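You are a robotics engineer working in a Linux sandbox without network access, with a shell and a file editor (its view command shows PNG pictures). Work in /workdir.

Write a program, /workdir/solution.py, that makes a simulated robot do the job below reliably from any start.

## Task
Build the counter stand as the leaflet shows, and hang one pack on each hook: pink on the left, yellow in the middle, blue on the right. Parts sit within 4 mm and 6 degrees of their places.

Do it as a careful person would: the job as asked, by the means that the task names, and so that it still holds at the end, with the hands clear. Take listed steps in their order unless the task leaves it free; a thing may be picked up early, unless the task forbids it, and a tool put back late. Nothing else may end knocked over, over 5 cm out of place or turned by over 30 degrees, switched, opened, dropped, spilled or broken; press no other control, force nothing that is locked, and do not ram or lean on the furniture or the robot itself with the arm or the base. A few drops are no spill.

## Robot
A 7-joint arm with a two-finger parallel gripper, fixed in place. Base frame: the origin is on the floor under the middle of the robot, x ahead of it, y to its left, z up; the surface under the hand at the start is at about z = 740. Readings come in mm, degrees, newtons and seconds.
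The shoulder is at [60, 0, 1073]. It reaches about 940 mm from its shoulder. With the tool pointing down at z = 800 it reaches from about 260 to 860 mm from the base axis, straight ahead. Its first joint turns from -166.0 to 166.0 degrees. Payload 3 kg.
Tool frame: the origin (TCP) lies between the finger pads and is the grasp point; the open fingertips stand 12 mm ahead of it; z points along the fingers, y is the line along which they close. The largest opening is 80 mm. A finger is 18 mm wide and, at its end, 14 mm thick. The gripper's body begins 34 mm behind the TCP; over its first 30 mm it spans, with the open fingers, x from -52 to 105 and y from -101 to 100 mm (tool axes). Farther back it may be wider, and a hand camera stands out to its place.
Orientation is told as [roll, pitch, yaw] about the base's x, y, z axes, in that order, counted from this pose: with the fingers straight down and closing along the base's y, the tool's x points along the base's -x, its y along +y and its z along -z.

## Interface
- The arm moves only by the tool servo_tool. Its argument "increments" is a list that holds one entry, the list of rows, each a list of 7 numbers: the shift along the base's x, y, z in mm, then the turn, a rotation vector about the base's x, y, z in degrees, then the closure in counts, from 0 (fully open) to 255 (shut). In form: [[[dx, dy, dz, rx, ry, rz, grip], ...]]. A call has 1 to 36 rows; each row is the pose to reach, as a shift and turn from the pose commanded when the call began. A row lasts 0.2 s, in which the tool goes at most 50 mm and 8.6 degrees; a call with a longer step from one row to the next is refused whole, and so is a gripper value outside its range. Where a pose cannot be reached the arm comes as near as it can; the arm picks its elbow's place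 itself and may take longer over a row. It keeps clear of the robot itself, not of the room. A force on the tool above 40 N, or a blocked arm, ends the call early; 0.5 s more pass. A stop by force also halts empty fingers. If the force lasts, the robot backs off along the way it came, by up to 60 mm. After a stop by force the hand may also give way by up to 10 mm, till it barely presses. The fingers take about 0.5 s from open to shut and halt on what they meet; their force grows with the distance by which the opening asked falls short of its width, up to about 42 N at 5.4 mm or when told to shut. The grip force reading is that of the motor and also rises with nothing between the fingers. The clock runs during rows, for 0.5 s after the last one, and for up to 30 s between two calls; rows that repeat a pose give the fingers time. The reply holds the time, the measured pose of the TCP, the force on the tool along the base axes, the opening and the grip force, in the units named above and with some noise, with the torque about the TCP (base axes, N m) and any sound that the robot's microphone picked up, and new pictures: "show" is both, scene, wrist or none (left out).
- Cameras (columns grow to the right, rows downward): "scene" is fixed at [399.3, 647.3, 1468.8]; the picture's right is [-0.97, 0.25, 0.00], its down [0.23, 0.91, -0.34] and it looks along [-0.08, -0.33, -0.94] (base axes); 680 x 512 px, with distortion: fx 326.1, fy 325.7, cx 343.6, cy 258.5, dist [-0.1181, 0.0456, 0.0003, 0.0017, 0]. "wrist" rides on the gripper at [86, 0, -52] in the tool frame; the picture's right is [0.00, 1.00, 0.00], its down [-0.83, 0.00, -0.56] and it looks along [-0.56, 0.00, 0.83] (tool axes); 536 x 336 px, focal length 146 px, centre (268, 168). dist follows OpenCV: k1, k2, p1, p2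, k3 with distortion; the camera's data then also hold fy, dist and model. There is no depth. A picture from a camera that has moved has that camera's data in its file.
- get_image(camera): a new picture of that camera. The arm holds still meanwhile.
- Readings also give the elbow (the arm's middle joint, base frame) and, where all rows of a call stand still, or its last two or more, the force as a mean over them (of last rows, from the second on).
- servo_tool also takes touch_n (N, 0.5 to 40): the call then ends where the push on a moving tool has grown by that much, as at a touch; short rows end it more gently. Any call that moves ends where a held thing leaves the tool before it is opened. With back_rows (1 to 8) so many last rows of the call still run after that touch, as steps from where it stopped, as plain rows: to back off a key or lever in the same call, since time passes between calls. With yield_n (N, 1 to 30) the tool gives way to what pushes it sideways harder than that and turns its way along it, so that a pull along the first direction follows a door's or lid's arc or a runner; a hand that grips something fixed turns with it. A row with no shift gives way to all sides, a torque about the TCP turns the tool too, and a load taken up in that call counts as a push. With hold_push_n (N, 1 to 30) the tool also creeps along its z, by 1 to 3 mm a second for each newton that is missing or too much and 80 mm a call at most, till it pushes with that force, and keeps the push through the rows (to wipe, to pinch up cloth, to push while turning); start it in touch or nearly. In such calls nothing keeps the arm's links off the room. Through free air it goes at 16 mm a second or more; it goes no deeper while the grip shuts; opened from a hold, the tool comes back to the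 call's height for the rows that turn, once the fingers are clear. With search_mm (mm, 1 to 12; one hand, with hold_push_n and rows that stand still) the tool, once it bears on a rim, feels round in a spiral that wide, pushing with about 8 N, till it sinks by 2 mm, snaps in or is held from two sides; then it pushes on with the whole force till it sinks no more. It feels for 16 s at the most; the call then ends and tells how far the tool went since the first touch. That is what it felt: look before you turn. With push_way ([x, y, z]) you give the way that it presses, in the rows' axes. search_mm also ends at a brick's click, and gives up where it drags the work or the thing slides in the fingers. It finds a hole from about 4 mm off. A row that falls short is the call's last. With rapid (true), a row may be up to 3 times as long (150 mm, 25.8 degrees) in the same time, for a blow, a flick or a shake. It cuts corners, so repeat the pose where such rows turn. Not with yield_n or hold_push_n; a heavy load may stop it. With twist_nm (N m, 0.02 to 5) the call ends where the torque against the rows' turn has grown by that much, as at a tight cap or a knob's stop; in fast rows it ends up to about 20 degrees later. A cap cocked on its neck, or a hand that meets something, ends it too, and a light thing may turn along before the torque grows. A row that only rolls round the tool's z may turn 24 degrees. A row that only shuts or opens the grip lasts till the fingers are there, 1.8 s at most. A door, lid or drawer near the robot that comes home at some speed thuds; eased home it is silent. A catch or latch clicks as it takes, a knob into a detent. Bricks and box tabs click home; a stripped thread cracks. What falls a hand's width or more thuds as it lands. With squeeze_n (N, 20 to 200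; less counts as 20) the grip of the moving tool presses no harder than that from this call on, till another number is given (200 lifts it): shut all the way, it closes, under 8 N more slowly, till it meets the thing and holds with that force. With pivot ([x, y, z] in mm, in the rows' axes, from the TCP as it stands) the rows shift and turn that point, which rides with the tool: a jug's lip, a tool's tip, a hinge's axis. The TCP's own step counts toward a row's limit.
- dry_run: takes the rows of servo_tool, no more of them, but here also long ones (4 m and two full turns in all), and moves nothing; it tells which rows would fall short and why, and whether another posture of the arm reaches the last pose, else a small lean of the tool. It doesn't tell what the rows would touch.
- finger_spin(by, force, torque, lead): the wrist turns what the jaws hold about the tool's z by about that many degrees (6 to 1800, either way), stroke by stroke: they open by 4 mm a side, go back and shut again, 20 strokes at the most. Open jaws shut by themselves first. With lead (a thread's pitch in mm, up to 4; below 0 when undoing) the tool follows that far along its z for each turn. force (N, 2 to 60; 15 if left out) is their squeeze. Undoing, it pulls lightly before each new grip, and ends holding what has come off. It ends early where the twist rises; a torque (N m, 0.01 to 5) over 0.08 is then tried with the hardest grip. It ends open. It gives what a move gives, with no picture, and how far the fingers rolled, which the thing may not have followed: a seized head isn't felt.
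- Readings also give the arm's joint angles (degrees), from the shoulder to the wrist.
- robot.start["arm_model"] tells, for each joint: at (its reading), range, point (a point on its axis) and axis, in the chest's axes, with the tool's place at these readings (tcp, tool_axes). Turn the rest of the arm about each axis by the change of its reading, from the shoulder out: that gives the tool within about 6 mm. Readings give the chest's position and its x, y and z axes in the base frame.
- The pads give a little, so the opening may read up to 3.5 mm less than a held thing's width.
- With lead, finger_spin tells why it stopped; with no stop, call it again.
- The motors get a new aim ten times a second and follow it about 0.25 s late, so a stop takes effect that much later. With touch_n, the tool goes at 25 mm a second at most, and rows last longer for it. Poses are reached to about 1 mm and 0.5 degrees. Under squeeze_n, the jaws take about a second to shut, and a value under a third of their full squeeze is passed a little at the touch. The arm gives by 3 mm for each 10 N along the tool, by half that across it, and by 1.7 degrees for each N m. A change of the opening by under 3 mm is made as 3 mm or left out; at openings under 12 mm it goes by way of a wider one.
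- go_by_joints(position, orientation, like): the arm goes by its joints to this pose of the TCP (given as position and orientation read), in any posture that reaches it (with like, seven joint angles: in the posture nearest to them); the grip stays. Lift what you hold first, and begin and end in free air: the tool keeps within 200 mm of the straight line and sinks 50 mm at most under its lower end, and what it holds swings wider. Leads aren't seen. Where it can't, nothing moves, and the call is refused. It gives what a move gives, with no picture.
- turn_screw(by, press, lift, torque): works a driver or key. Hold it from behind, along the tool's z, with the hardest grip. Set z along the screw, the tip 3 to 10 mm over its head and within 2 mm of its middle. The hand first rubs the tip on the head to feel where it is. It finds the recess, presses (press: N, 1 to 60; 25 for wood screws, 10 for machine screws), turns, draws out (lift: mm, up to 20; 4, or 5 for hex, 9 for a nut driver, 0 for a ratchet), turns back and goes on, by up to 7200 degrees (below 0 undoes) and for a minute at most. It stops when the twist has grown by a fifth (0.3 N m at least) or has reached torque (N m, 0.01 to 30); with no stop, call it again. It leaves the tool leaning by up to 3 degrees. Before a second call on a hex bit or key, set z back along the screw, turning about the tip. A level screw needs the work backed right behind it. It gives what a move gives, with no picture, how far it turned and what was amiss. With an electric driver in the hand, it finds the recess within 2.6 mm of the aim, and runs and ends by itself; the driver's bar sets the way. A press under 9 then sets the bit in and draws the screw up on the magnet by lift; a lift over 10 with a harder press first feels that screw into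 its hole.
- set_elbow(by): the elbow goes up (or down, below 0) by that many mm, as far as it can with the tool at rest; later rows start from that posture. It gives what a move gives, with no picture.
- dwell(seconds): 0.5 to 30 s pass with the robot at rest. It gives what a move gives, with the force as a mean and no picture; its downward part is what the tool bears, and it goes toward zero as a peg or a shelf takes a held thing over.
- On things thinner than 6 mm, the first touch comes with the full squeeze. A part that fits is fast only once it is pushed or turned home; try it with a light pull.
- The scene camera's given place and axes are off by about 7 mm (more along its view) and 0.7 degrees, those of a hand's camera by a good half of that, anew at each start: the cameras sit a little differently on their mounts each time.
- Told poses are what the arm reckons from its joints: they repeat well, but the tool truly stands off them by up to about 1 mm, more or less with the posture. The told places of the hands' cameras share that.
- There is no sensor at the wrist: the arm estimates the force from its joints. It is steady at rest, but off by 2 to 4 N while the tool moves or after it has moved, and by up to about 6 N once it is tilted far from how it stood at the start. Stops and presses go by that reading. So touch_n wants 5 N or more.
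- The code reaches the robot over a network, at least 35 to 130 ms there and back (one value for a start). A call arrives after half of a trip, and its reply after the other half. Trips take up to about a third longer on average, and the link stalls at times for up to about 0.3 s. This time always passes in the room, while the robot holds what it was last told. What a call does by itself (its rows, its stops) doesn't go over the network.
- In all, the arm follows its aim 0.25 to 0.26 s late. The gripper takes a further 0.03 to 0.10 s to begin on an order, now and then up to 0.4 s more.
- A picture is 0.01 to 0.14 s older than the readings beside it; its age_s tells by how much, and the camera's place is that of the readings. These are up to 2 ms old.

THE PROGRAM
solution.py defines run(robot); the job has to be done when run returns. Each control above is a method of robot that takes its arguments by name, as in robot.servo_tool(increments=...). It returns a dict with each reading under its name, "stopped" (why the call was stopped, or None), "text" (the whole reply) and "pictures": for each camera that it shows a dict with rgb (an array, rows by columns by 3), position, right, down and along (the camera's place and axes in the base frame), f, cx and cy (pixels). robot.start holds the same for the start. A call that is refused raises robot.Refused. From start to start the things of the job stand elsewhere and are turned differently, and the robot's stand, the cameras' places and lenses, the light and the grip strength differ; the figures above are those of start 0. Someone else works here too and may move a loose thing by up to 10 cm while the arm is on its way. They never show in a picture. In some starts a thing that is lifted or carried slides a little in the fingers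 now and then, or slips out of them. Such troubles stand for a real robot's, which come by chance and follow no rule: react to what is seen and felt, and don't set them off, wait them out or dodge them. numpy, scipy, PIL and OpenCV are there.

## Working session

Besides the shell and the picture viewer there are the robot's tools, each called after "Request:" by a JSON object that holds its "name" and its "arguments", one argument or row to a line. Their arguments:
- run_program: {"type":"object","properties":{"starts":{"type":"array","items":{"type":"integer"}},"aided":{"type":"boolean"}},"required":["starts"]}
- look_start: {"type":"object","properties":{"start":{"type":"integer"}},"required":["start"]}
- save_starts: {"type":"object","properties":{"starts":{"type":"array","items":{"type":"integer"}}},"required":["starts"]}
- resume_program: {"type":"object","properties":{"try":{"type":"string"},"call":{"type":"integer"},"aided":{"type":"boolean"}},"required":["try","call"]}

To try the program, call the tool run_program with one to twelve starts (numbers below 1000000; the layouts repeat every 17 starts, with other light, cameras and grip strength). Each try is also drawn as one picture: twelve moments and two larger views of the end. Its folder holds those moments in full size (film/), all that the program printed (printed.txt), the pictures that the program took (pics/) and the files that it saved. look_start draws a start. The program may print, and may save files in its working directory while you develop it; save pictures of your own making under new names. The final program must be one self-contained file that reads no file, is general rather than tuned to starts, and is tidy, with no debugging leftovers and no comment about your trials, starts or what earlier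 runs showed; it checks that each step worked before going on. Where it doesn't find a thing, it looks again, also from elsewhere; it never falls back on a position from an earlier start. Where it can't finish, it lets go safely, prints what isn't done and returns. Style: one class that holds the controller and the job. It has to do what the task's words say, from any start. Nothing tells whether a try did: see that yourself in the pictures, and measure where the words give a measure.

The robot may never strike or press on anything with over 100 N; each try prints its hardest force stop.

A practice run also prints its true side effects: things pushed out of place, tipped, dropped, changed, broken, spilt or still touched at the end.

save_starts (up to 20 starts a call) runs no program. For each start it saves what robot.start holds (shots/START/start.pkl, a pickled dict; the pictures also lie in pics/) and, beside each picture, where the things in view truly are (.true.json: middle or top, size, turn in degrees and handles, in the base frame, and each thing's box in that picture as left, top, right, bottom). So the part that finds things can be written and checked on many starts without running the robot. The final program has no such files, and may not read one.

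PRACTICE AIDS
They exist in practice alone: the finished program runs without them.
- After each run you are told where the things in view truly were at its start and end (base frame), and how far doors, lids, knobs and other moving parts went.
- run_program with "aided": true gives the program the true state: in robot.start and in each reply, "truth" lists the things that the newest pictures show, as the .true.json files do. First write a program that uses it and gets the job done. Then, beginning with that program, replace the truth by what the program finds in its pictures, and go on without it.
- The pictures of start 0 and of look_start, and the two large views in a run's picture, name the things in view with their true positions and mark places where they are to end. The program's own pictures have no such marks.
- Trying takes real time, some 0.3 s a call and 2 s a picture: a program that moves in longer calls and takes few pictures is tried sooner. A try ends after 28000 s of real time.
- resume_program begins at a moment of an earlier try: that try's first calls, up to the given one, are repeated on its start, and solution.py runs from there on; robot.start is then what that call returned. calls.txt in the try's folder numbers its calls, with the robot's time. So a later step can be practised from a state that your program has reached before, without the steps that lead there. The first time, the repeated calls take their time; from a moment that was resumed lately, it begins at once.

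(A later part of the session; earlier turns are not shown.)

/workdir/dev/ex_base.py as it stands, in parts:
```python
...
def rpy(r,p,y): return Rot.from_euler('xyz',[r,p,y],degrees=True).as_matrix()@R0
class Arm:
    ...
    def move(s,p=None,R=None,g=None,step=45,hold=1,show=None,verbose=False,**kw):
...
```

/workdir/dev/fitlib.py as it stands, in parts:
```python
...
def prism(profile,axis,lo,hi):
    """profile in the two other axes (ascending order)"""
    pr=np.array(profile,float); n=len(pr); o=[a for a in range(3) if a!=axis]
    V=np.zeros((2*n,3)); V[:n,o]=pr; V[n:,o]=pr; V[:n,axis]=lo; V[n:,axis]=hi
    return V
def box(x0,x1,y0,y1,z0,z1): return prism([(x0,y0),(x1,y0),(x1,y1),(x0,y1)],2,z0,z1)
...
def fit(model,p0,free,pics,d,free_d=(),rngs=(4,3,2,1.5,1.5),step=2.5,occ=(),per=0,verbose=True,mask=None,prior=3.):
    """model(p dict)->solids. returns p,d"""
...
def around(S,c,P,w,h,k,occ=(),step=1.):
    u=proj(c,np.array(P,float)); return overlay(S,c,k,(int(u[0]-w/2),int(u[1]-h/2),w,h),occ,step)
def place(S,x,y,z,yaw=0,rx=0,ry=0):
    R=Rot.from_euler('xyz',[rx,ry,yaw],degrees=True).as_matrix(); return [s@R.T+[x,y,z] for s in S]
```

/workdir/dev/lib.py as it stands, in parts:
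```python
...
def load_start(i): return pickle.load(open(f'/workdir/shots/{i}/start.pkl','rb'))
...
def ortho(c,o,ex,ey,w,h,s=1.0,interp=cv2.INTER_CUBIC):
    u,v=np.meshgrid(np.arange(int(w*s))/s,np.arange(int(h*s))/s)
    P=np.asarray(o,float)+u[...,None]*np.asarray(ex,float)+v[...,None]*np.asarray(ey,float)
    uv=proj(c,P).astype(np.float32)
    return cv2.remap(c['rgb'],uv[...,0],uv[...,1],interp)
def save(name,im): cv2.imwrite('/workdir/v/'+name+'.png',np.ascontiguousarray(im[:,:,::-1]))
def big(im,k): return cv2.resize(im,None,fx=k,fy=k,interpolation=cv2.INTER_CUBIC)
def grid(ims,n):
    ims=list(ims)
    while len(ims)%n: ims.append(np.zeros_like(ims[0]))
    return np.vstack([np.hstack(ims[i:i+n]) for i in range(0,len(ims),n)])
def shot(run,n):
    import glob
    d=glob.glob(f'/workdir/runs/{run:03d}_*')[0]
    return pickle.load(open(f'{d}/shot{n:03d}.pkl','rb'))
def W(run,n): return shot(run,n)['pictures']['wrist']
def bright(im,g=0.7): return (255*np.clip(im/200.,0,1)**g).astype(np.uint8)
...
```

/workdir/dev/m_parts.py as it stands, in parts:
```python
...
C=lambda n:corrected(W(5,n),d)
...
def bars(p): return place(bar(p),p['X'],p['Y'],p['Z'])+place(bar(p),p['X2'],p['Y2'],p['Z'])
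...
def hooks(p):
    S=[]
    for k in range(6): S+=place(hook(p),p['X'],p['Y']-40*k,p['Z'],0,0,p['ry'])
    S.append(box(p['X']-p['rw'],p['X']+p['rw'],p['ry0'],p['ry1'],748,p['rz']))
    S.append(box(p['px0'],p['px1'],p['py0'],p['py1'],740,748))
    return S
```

View /workdir/v/a.png

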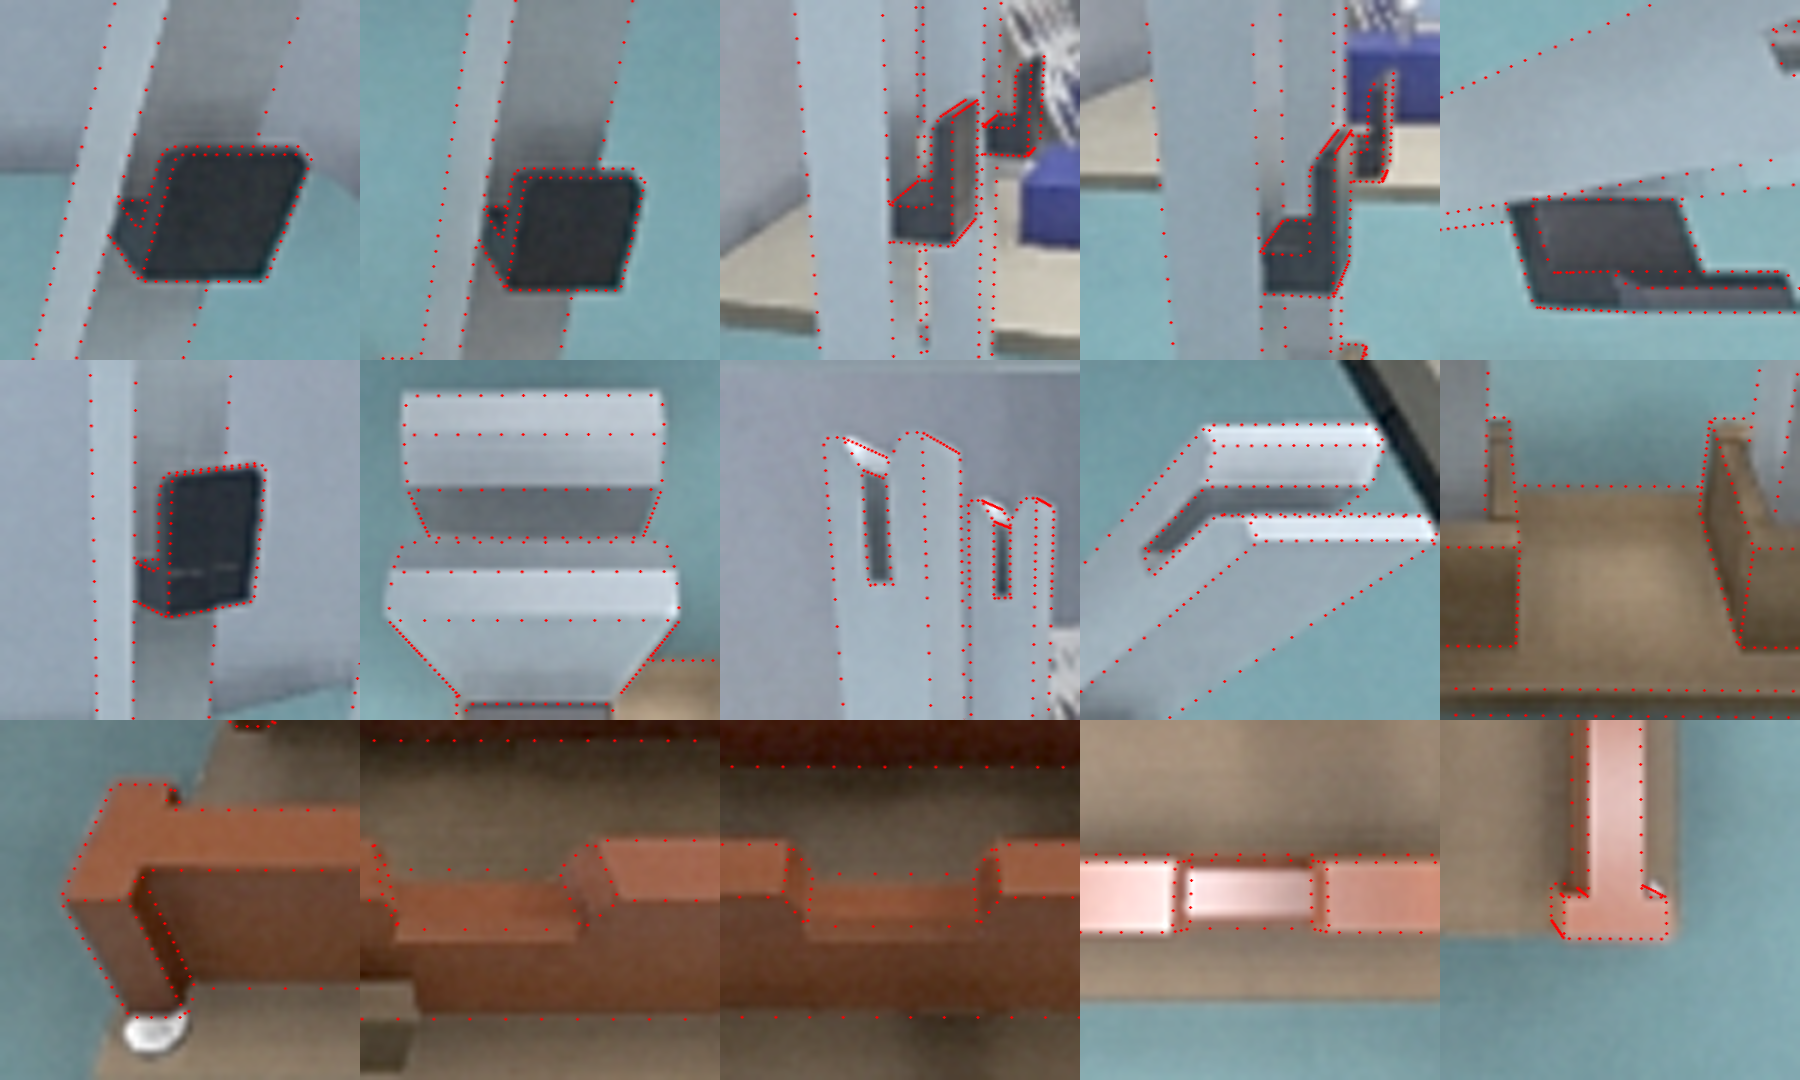

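```bash
cd /workdir/dev; cat >> m_parts.py <<'EOF'
def bar(p):
    t,L,h=p['t'],p['L'],p['h']; n=p['nw']; s=p['ns']; zn=p['zn']; c=p['nc']; zc=p['zc']; zk=p['zk']
    S=[prism([(-t,0),(t,0),(t,zc),(p['tc'],zn),(-p['tc'],zn),(-t,zc)],0,-L+p['e'],L-p['e'])]
    for a,b,ca,cb in ((-L+p['e'],-s-n,0,c),(-s+n,-n,c,c),(n,s-n,c,c),(s+n,L-p['e'],c,0)):
        S.append(prism([(a,1),(b,1),(b,zk),(b-cb,h),(a+ca,h),(a,zk)],1,-t,t))
    for q in (1,-1): S.append(box(*sorted((q*L,q*(L-p['e']))),-p['ew'],p['ew'],0,h))
    return S
def pack(p):
    t,w,h=p['t'],p['w'],p['h']; a=p['hw']
    return [box(-t,t,-w,w,0,p['h0']),box(-t,t,-w,-a,p['h0'],p['h1']),box(-t,t,a,w,p['h0'],p['h1']),box(-t,t,-w,w,p['h1'],h)]
def packs(p):
    S=[]
    for i,(x,y) in enumerate([(402,-390),(402,-470),(402,-550),(460,-470),(460,-550)]):
        S+=place(pack(p),x+p[f'x{i}'],y+p[f'y{i}'],748,0,0,p[f'r{i}'])
    for x in (402,460):
        for q in (1,-1): S.append(box(*sorted((x+q*p['ri'],x+q*p['ro'])),-585,-355,748,p['rz']))
    return S
def cards(p):
    return place([box(-p['sl'],p['sl'],-p['st'],p['st'],0,p['sh'])],p['sx'],p['sy'],748,p['sa'],p['sr'])+place([box(-p['hl'],p['hl'],-p['ht'],p['ht'],0,p['hh'])],p['hx'],p['hy'],748,p['ha'],p['hr'])
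EOF
cat > t1.py <<'EOF'
from m_parts import *
u,b=pickle.load(open('ub.pkl','rb'))
b.update(zn=14,zc=12.5,tc=3,zk=17,nw=9.5)
pics=[W(5,n) for n in (7,8,9,10,13,14,15,17,19)]
b,_,e=fit(bars,b,list(b),pics,d,(),rngs=(2,2,1.5,1.5),step=2)
S=bars(b)
B=[around(S,C(n),P,60,60,6,step=1.5) for n,P in [(15,(436,85,765)),(14,(516,85,765)),(17,(516,85,765)),(9,(516,85,765)),(8,(600,85,765))]]
h=dict(X=580,Y=-375,Z=785,ry=0,w=9,g=4.3,f=4,bk=4,top=14,zf=-22,zb=-14,r=4,xa=-53,za=-17,ta=4,xt=-60,zt=-11,tt=3,tx=1,rw=4,ry0=-595,ry1=-355,rz=785,px0=565,px1=595,py0=-600,py1=-350)
S=hooks(h)
B+=[around(S,C(n),P,90,90,4,step=1.5) for n,P in [(23,(555,-375,780)),(39,(555,-375,780)),(38,(555,-375,780)),(26,(555,-455,780)),(37,(555,-375,780))]]
k=dict(t=1.5,w=32,h=92,hw=10,h0=70,h1=82,ri=2,ro=8,rz=760,**{f'{a}{i}':0 for a in 'xyr' for i in range(5)})
S=packs(k)
B+=[around(S,C(n),P,120,120,3,step=2) for n,P in [(28,(402,-470,800)),(26,(460,-470,810)),(39,(460,-390,800)),(23,(402,-390,800)),(22,(430,-390,800))]]
save('a',grid(B,5))
f=lambda u,v:(535-u,335-v)
print(tri([(C(17),f(157,1174-1008)),(C(15),f(1321-1072,755-672))]),tri([(C(17),f(355,1196-1008)),(C(15),f(1571-1072,767-672))]))
print(tri([(C(17),f(137,1134-1008)),(C(16),f(1849-1608,767-672))]),tri([(C(17),f(396,1136-1008)),(C(16),f(2059-1608,768-672))]))
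EOF
time python3 t1.py
```

```text
n 5511 med res 0.383
X=516.00(0.05) Y=85.20(0.03) X2=516.04(0.06) Y2=135.10(0.05) Z=748.06(0.06) t=4.06(0.03) L=156.98(0.11) h=20.76(0.06) nw=9.54(0.06) ns=85.02(0.07) zn=13.58(0.11) nc=1.89(0.10) e=6.33(0.14) ew=7.80(0.06) zc=13.50(0.12) tc=4.05(0.09) zk=17.74(0.14)
d [-2.44  1.12 -5.43  0.54  0.17 -0.19]
[381.   199.48 782.39] [617.97 170.43 780.37]
[362.68 234.24 814.95] [672.26 235.02 812.46]
real	0m1.786s
user	0m2.193s
sys	0m0.187s
```

View /workdir/v/a.png

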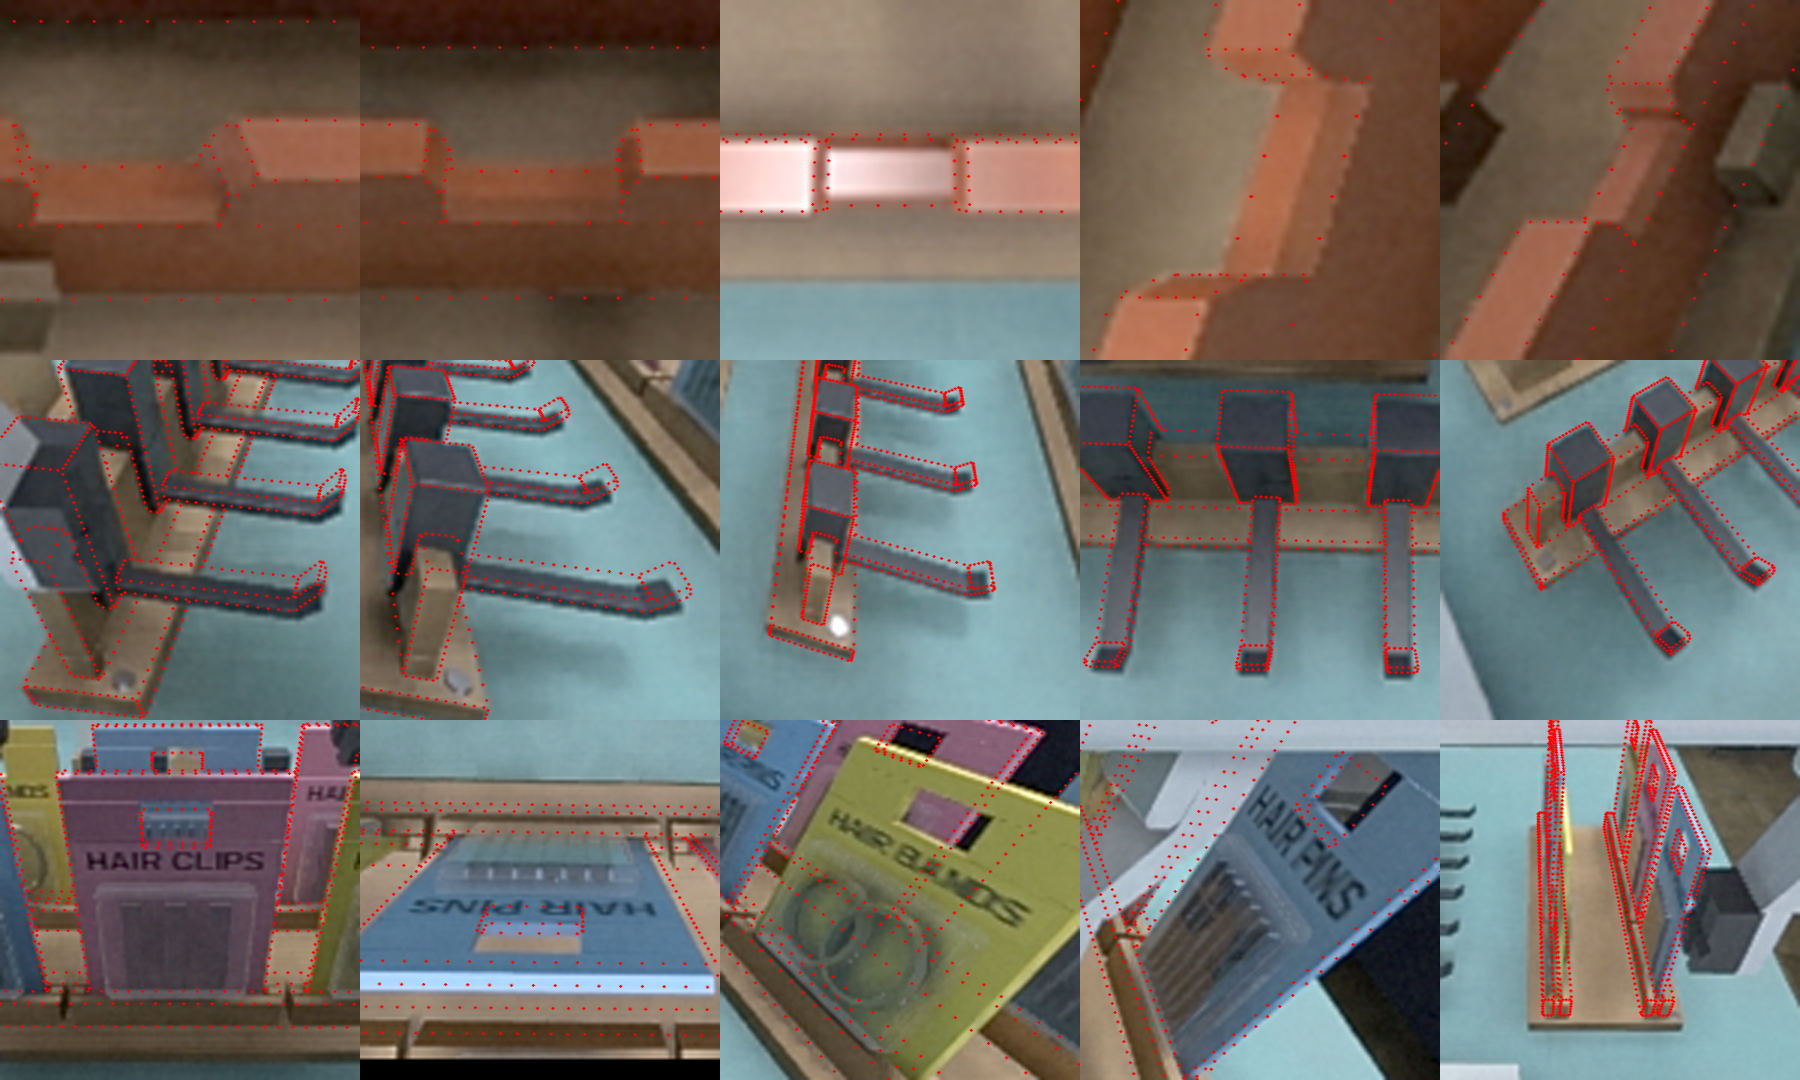

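```bash
cd /workdir/dev; cat > t1.py <<'EOF'
from m_parts import *
u,b=pickle.load(open('ub.pkl','rb'))
b.update(zn=16,zc=13.5,tc=2.2,zk=17.7,nw=9.5)
pics=[W(5,n) for n in (7,8,9,10,13,14,15,17,19)]
b,_,e=fit(bars,b,list(b),pics,d,(),rngs=(1.5,1.5,1.5),step=2)
S=bars(b)
B=[around(S,C(n),P,60,60,6,step=1.5) for n,P in [(9,(516,85,765))]]
h=dict(X=580,Y=-375,Z=785,ry=-2,w=9,g=4.3,f=3,bk=3,top=14,zf=-23,zb=-14,r=3,xa=-54,za=-18.5,ta=3,xt=-61,zt=-13,tt=2.5,tx=1.5,rw=4,ry0=-595,ry1=-355,rz=785,px0=565,px1=595,py0=-600,py1=-350)
pics=[W(5,n) for n in (22,23,24,25,26,37,38,39,31,32,6)]
h,_,e=fit(hooks,h,list(h),pics,d,(),rngs=(2,2,1.5,1.5,1.5),step=2,per=.3)
S=hooks(h)
B+=[around(S,C(n),P,60,60,6,step=2) for n,P in [(23,(565,-415,780)),(23,(535,-375,770)),(39,(575,-375,780)),(39,(535,-375,770)),(26,(555,-455,780))]]
k=dict(t=1.5,w=32,h=92,hw=10,h0=70,h1=82,ri=2,ro=8,rz=760,**{f'{a}{i}':0 for a in 'xyr' for i in range(5)})
pics=[W(5,n) for n in (22,23,24,25,26,27,28,29,37,38,39,30,34)]
k,_,e=fit(packs,k,list(k),pics,d,(),rngs=(5,4,3,2,2,1.5,1.5,1.5),step=3)
S=packs(k)
B+=[around(S,C(n),P,120,120,3,step=2) for n,P in [(28,(402,-470,800)),(26,(460,-470,810)),(23,(402,-390,800))]]
c=dict(sl=120,st=1.5,sh=33,sx=499.5,sy=185,sa=-7,sr=0,hl=155,ht=1.5,hh=65,hx=517,hy=235,ha=0,hr=0)
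pics=[W(5,n) for n in (5,6,11,12,14,15,16,17,18,19,20)]
c,_,e=fit(cards,c,list(c),pics,d,(),rngs=(5,4,3,2,2,1.5,1.5,1.5),step=3,occ=bars(b))
S=cards(c)
B+=[around(S,C(n),P,120,120,3,step=2) for n,P in [(19,(380,220,790)),(17,(620,200,790)),(15,(400,200,790))]]
save('a',grid(B,4))
pickle.dump((u,b,h,k,c),open('all.pkl','wb'))
EOF
time python3 t1.py
```

```text
n 4173 med res 0.326
X=515.99(0.05) Y=85.22(0.03) X2=516.03(0.06) Y2=135.09(0.05) Z=748.22(0.07) t=4.09(0.03) L=156.99(0.11) h=20.60(0.07) nw=9.55(0.06) ns=85.03(0.07) zn=15.56(0.10) nc=1.87(0.10) e=6.35(0.14) ew=7.81(0.06) zc=13.36(0.12) tc=2.64(0.09) zk=17.59(0.14)
d [-2.44  1.12 -5.43  0.54  0.17 -0.19]
n 10303 med res 0.216
X=580.32(0.08) Y=-374.94(0.06) Z=780.33(0.28) ry=-2.05(0.14) w=8.71(0.05) g=4.03(0.17) f=3.87(0.20) bk=3.23(0.19) top=18.68(0.29) zf=-17.64(0.49) zb=-10.73(0.85) r=4.15(0.05) xa=-54.13(0.12) za=-14.28(0.30) ta=2.82(0.11) xt=-60.83(0.17) zt=-11.57(0.42) tt=0.74(0.45) tx=-0.02(0.18) rw=3.89(0.08) ry0=-594.96(0.52) ry1=-355.18(0.20) rz=778.89(0.30) px0=564.24(0.09) px1=596.75(0.10) py0=-598.95(0.40) py1=-350.11(0.13)
d [-2.44  1.12 -5.43  0.54  0.17 -0.19]
per-view [[ 0.   -0.02  0.03 -0.09  0.42 -0.06 -0.16 -0.16  0.08 -0.02 -0.02]
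 [-0.   -0.01 -0.08  0.11 -0.11 -0.12 -0.01  0.04  0.02  0.03  0.12]
 [ 0.01 -0.02  0.08  0.02  0.08  0.08  0.04 -0.01  0.   -0.01 -0.18]]
n 7782 med res 0.349
t=1.12(0.03) w=31.87(0.05) h=90.89(0.06) hw=9.97(0.10) h0=72.07(0.13) h1=84.32(0.15) ri=2.44(0.07) ro=6.30(0.05) rz=760.50(0.12) x0=-0.50(0.23) x1=-0.32(0.25) x2=-0.34(0.20) x3=-1.50(0.15) x4=-0.75(0.15) y0=-0.08(0.09) y1=0.17(0.09) y2=0.27(0.10) y3=-0.03(0.09) y4=-0.00(0.13) r0=-0.06(0.16) r1=-0.12(0.19) r2=-0.12(0.17) r3=0.66(0.11) r4=0.15(0.11)
d [-2.44  1.12 -5.43  0.54  0.17 -0.19]
n 1815 med res 0.19
sl=119.59(0.16) st=1.79(0.09) sh=34.74(0.13) sx=498.12(0.16) sy=185.14(0.19) sa=-7.45(0.06) sr=-0.35(0.39) hl=154.39(0.15) ht=0.00(0.08) hh=66.04(0.20) hx=515.88(0.14) hy=232.54(0.17) ha=-0.14(0.05) hr=-1.41(0.29)
d [-2.44  1.12 -5.43  0.54  0.17 -0.19]
real	0m4.620s
user	0m6.385s
sys	0m0.136s
```

View /workdir/v/a.png

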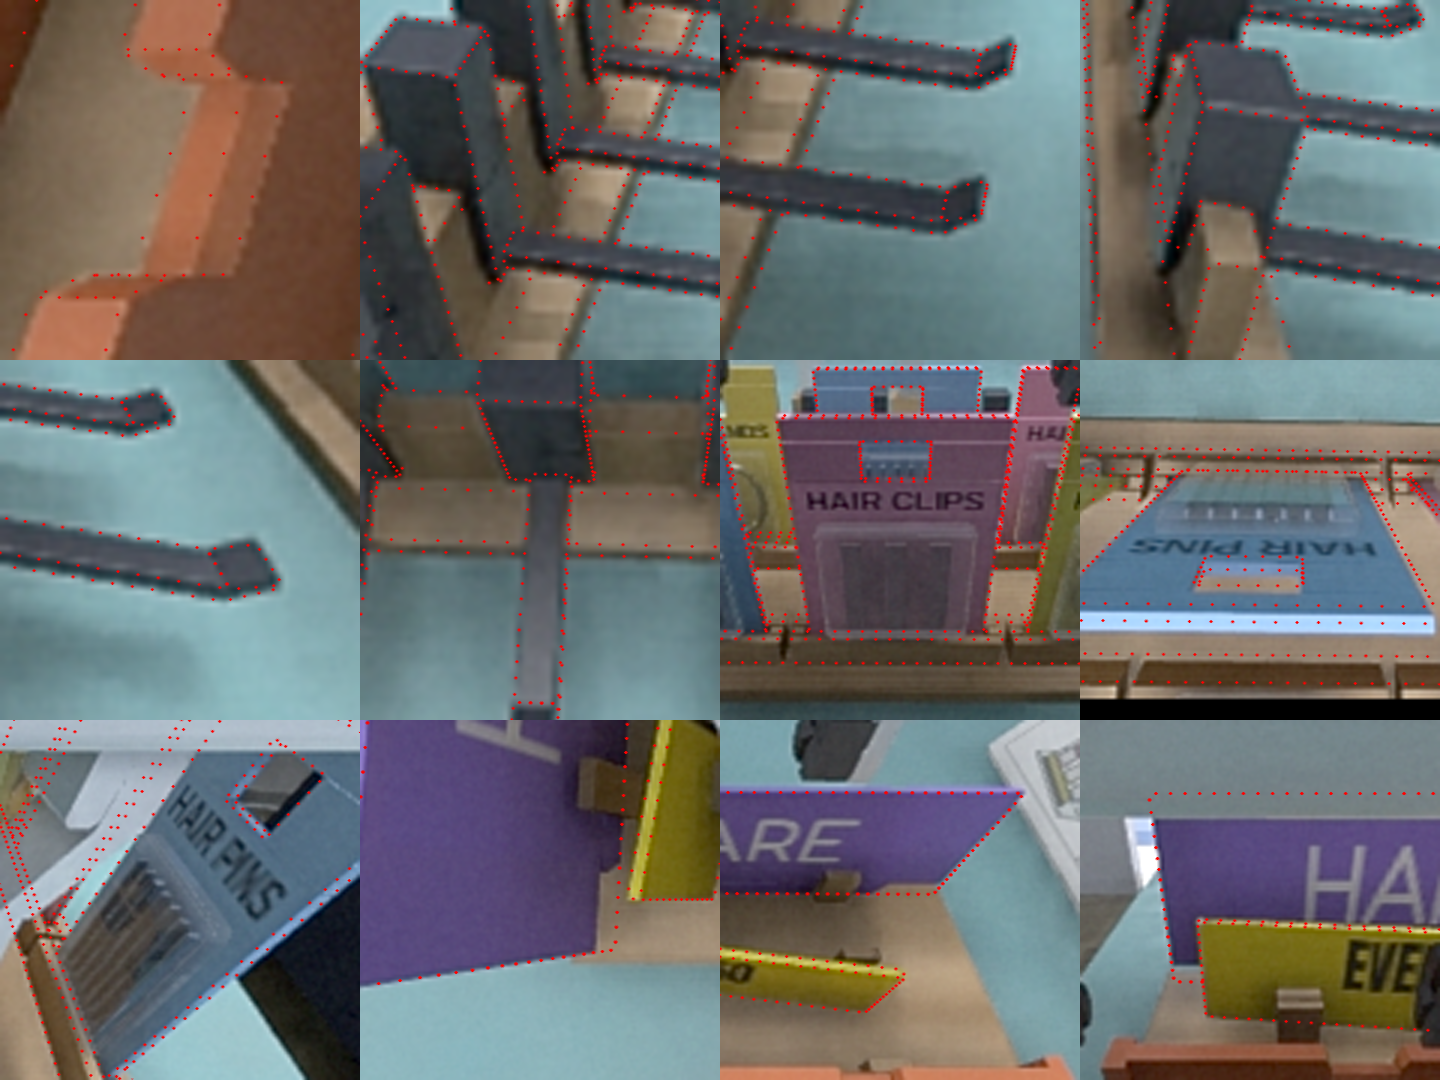

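```bash
cd /workdir/dev; cat > t1.py <<'EOF'
from m_parts import *
A=[bright(ortho(C(n),(350,233.5,825),(1,0,0),(0,0,-1),330,85,5)) for n in (17,16)]
A.append(bright(ortho(C(19),(350,233.5,825),(1,0,0),(0,0,-1),330,85,5)))
c=C(1); f=lambda u,v:(535-(u+.5)/1.8+.5,335-(v+.5)/1.8+.5)
src=np.float32([f(359,292),f(573,293),f(573,392),f(359,390)])
H=cv2.getPerspectiveTransform(np.float32([(25,25),(1625,25),(1625,25+1600*150/330),(25,25+1600*150/330)]),src)
A.append(bright(cv2.warpPerspective(c['rgb'],H,(1650,780),flags=cv2.INTER_CUBIC|cv2.WARP_INVERSE_MAP)))
save('a',cv2.resize(np.vstack(A),None,fx=.8,fy=.8,interpolation=cv2.INTER_AREA))
EOF
python3 t1.py
```

```text
(no output)
```

View /workdir/v/a.png

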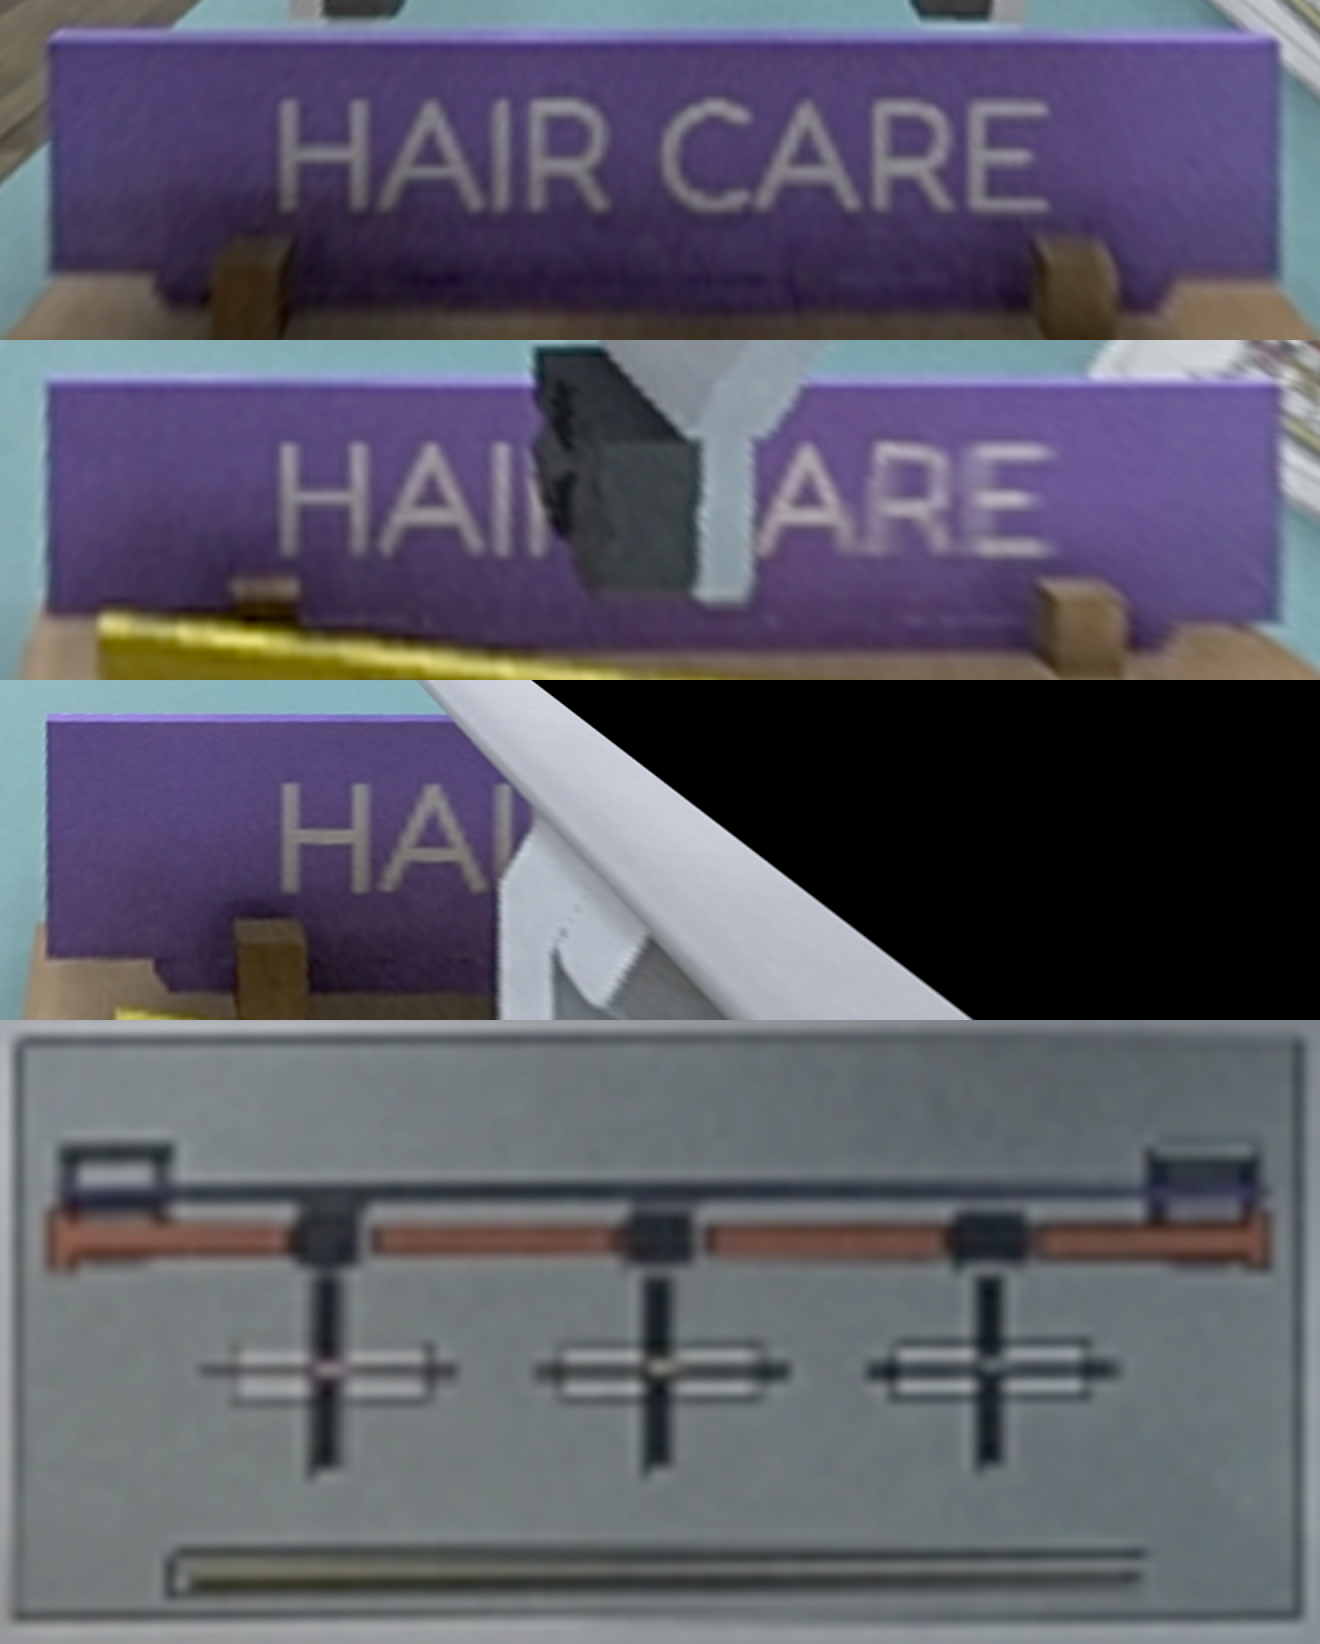

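```bash
cd /workdir/dev; python3 -c "
from lib import *
c=load_start(4)['pictures']['scene']; print(c['position'],c['right'],c['down'],c['along'])"
cat > ex1.py <<'EOF'
def run(robot):
    a=Arm(robot)
    a.move([450,-200,1090])
    for yaw in (50,95,5,-40,-85,-130):
        a.shot([430,-250,1090],rpy(0,0,yaw),show='scene')
    for g in (0,64,128,160,192,224,240,255):
        a.shot([430,-250,1090],rpy(0,0,-40),g=g,show='both')
EOF
cat ex_base.py ex1.py > ../solution.py
```

```text
[ 224.6 -497.2 1310.3] [ 0.5166 -0.8562  0.    ] [-0.6475 -0.3906 -0.6544] [ 0.5603  0.338  -0.7562]
```

Request:
{"name": "run_program", "arguments": {
  "starts": [4]
}}

```text
start 4: the program ran to its end; ended at 29 s after 15 calls; force stops 0; side effects: none; picture: runs/006_start4/film.png
truly, at the start (base frame, mm): stand upright middle [650.0, -400.0, 890.0], turned -90.0 degrees; stand upright middle [650.0, -480.0, 890.0], turned -90.0 degrees; notched bar middle [516.0, 85.0, 759.0], turned 0.0 degrees; display hook middle [554.0, -375.0, 781.0], turned -90.0 degrees; hair clip pack middle [402.0, -470.0, 794.0], turned -90.0 degrees; display hook middle [554.0, -415.0, 781.0], turned -90.0 degrees; hair band pack middle [402.0, -550.0, 794.0], turned -90.0 degrees; display hook middle [554.0, -455.0, 781.0], turned -90.0 degrees; hair pin pack middle [402.0, -390.0, 794.0], turned -90.0 degrees; notched bar middle [516.0, 135.0, 759.0], turned 0.0 degrees; display hook middle [554.0, -495.0, 781.0], turned -90.0 degrees; hair clip pack middle [460.0, -550.0, 794.0], turned -90.0 degrees; display hook middle [554.0, -535.0, 781.0], turned -90.0 degrees; hair band pack middle [460.0, -390.0, 794.0], turned -90.0 degrees; display hook middle [554.0, -575.0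, 781.0], turned -90.0 degrees; hair pin pack middle [460.0, -470.0, 794.0], turned -90.0 degrees
truly, at the end (base frame, mm): stand upright middle [650.0, -400.0, 890.0], turned -90.0 degrees; stand upright middle [650.0, -480.0, 890.0], turned -90.0 degrees; notched bar middle [516.0, 85.0, 759.0], turned 0.0 degrees; display hook middle [554.0, -375.0, 781.0], turned -90.0 degrees; hair clip pack middle [402.0, -470.0, 794.0], turned -90.0 degrees; display hook middle [554.0, -415.0, 781.0], turned -90.0 degrees; hair band pack middle [402.0, -550.0, 794.0], turned -90.0 degrees; display hook middle [554.0, -455.0, 781.0], turned -90.0 degrees; hair pin pack middle [402.0, -390.0, 794.0], turned -90.0 degrees; notched bar middle [516.0, 135.0, 759.0], turned 0.0 degrees; display hook middle [554.0, -495.0, 781.0], turned -90.0 degrees; hair clip pack middle [460.0, -550.0, 794.0], turned -90.0 degrees; display hook middle [554.0, -535.0, 781.0], turned -90.0 degrees; hair band pack middle [460.0, -390.0, 794.0], turned -90.0 degrees; display hook middle [554.0, -575.0, 781.0], turned -90.0 degrees; hair pin pack middle [460.0, -470.0, 794.0], turned -90.0 degrees
move [ 450. -200. 1090.] err [-0.2 -0.1  0.3] [0.0, 0.0, 0.0] F [-0.2, 1.4, -0.1] open 80.0 None [2.1, -22.3, -26.9, 136.6, -11.0, 64.0, -18.1]
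move [ 430. -250. 1090.] err [-0.2  0.2  0.1] [-0.2, 0.1, 50.1] F [-0.4, 2.9, -0.8] open 80.0 None [7.7, -23.7, -38.1, 135.1, -16.1, 64.7, -71.0]
move [ 430. -250. 1090.] err [0.  0.2 0.1] [-0.1, 0.1, 94.8] F [-0.9, 1.5, -1.5] open 80.0 None [16.7, -27.1, -45.8, 134.7, -21.0, 66.2, -111.8]
move [ 430. -250. 1090.] err [-0.6  0.   0.2] [-0.2, -0.1, 4.8] F [-0.7, 0.0, -0.9] open 80.0 None [-0.4, -21.7, -30.9, 135.3, -12.3, 63.9, -28.8]
move [ 430. -250. 1090.] err [-0.2 -0.2  0. ] [0.0, 0.0, -40.2] F [0.2, 1.4, -0.1] open 80.0 None [-7.9, -20.1, -24.2, 135.2, -9.1, 63.5, 13.5]
move [ 430. -250. 1090.] err [0.1 0.  0.4] [0.0, -0.1, -85.0] F [-0.7, 0.8, -0.4] open 80.0 None [-14.8, -19.2, -17.8, 135.3, -6.5, 63.2, 56.2]
move [ 430. -250. 1090.] err [0.3 0.1 0.1] [0.0, -0.1, -129.9] F [-1.1, 1.4, -0.4] open 80.0 None [-19.3, -18.8, -13.6, 135.3, -5.0, 63.1, 99.9]
move [ 430. -250. 1090.] err [-0.2  0.2  0.3] [0.0, 0.0, -39.9] F [-1.0, 1.4, -2.5] open 80.0 None [-7.5, -20.2, -24.5, 135.3, -9.2, 63.6, 13.4]
move [ 430. -250. 1090.] err [-0.2  0.2  0.3] [0.0, 0.0, -40.0] F [-1.0, 1.3, -2.5] open 60.2 None [-7.5, -20.2, -24.5, 135.2, -9.2, 63.6, 13.4]
move [ 430. -250. 1090.] err [-0.2  0.2  0.3] [0.0, 0.0, -40.0] F [-1.0, 1.3, -2.5] open 40.0 None [-7.5, -20.2, -24.5, 135.2, -9.2, 63.6, 13.4]
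move [ 430. -250. 1090.] err [-0.2  0.2  0.3] [0.0, 0.0, -40.0] F [-0.9, 1.3, -2.5] open 30.1 None [-7.5, -20.2, -24.5, 135.3, -9.2, 63.6, 13.4]
move [ 430. -250. 1090.] err [-0.2  0.2  0.3] [0.0, 0.0, -40.0] F [-1.0, 1.3, -2.4] open 19.8 None [-7.5, -20.2, -24.5, 135.3, -9.2, 63.6, 13.4]
move [ 430. -250. 1090.] err [-0.2  0.2  0.3] [0.0, 0.0, -40.0] F [-1.0, 1.3, -2.5] open 9.9 None [-7.5, -20.2, -24.5, 135.3, -9.2, 63.6, 13.4]
move [ 430. -250. 1090.] err [-0.2  0.2  0.3] [0.0, 0.0, -40.0] F [-1.0, 1.4, -2.4] open 3.8 None [-7.5, -20.2, -24.5, 135.3, -9.2, 63.6, 13.4]
move [ 430. -250. 1090.] err [-0.2  0.2  0.3] [0.0, 0.0, -40.0] F [-1.0, 1.4, -2.5] open 0.0 None [-7.5, -20.2, -24.5, 135.2, -9.2, 63.6, 13.4]
```

```bash
cd /workdir/dev; python3 -c "
from lib import *
A=[shot(6,n)['pictures']['scene']['rgb'][0:400,100:500] for n in range(1,7)]
B=[W(6,n)['rgb'][::-1,::-1][0:200,118:418] for n in (7,9,11,14)]
save('a',big(np.vstack([grid(A,3),grid(B,4)]),1.4))
"
```

```text
(no output)
```

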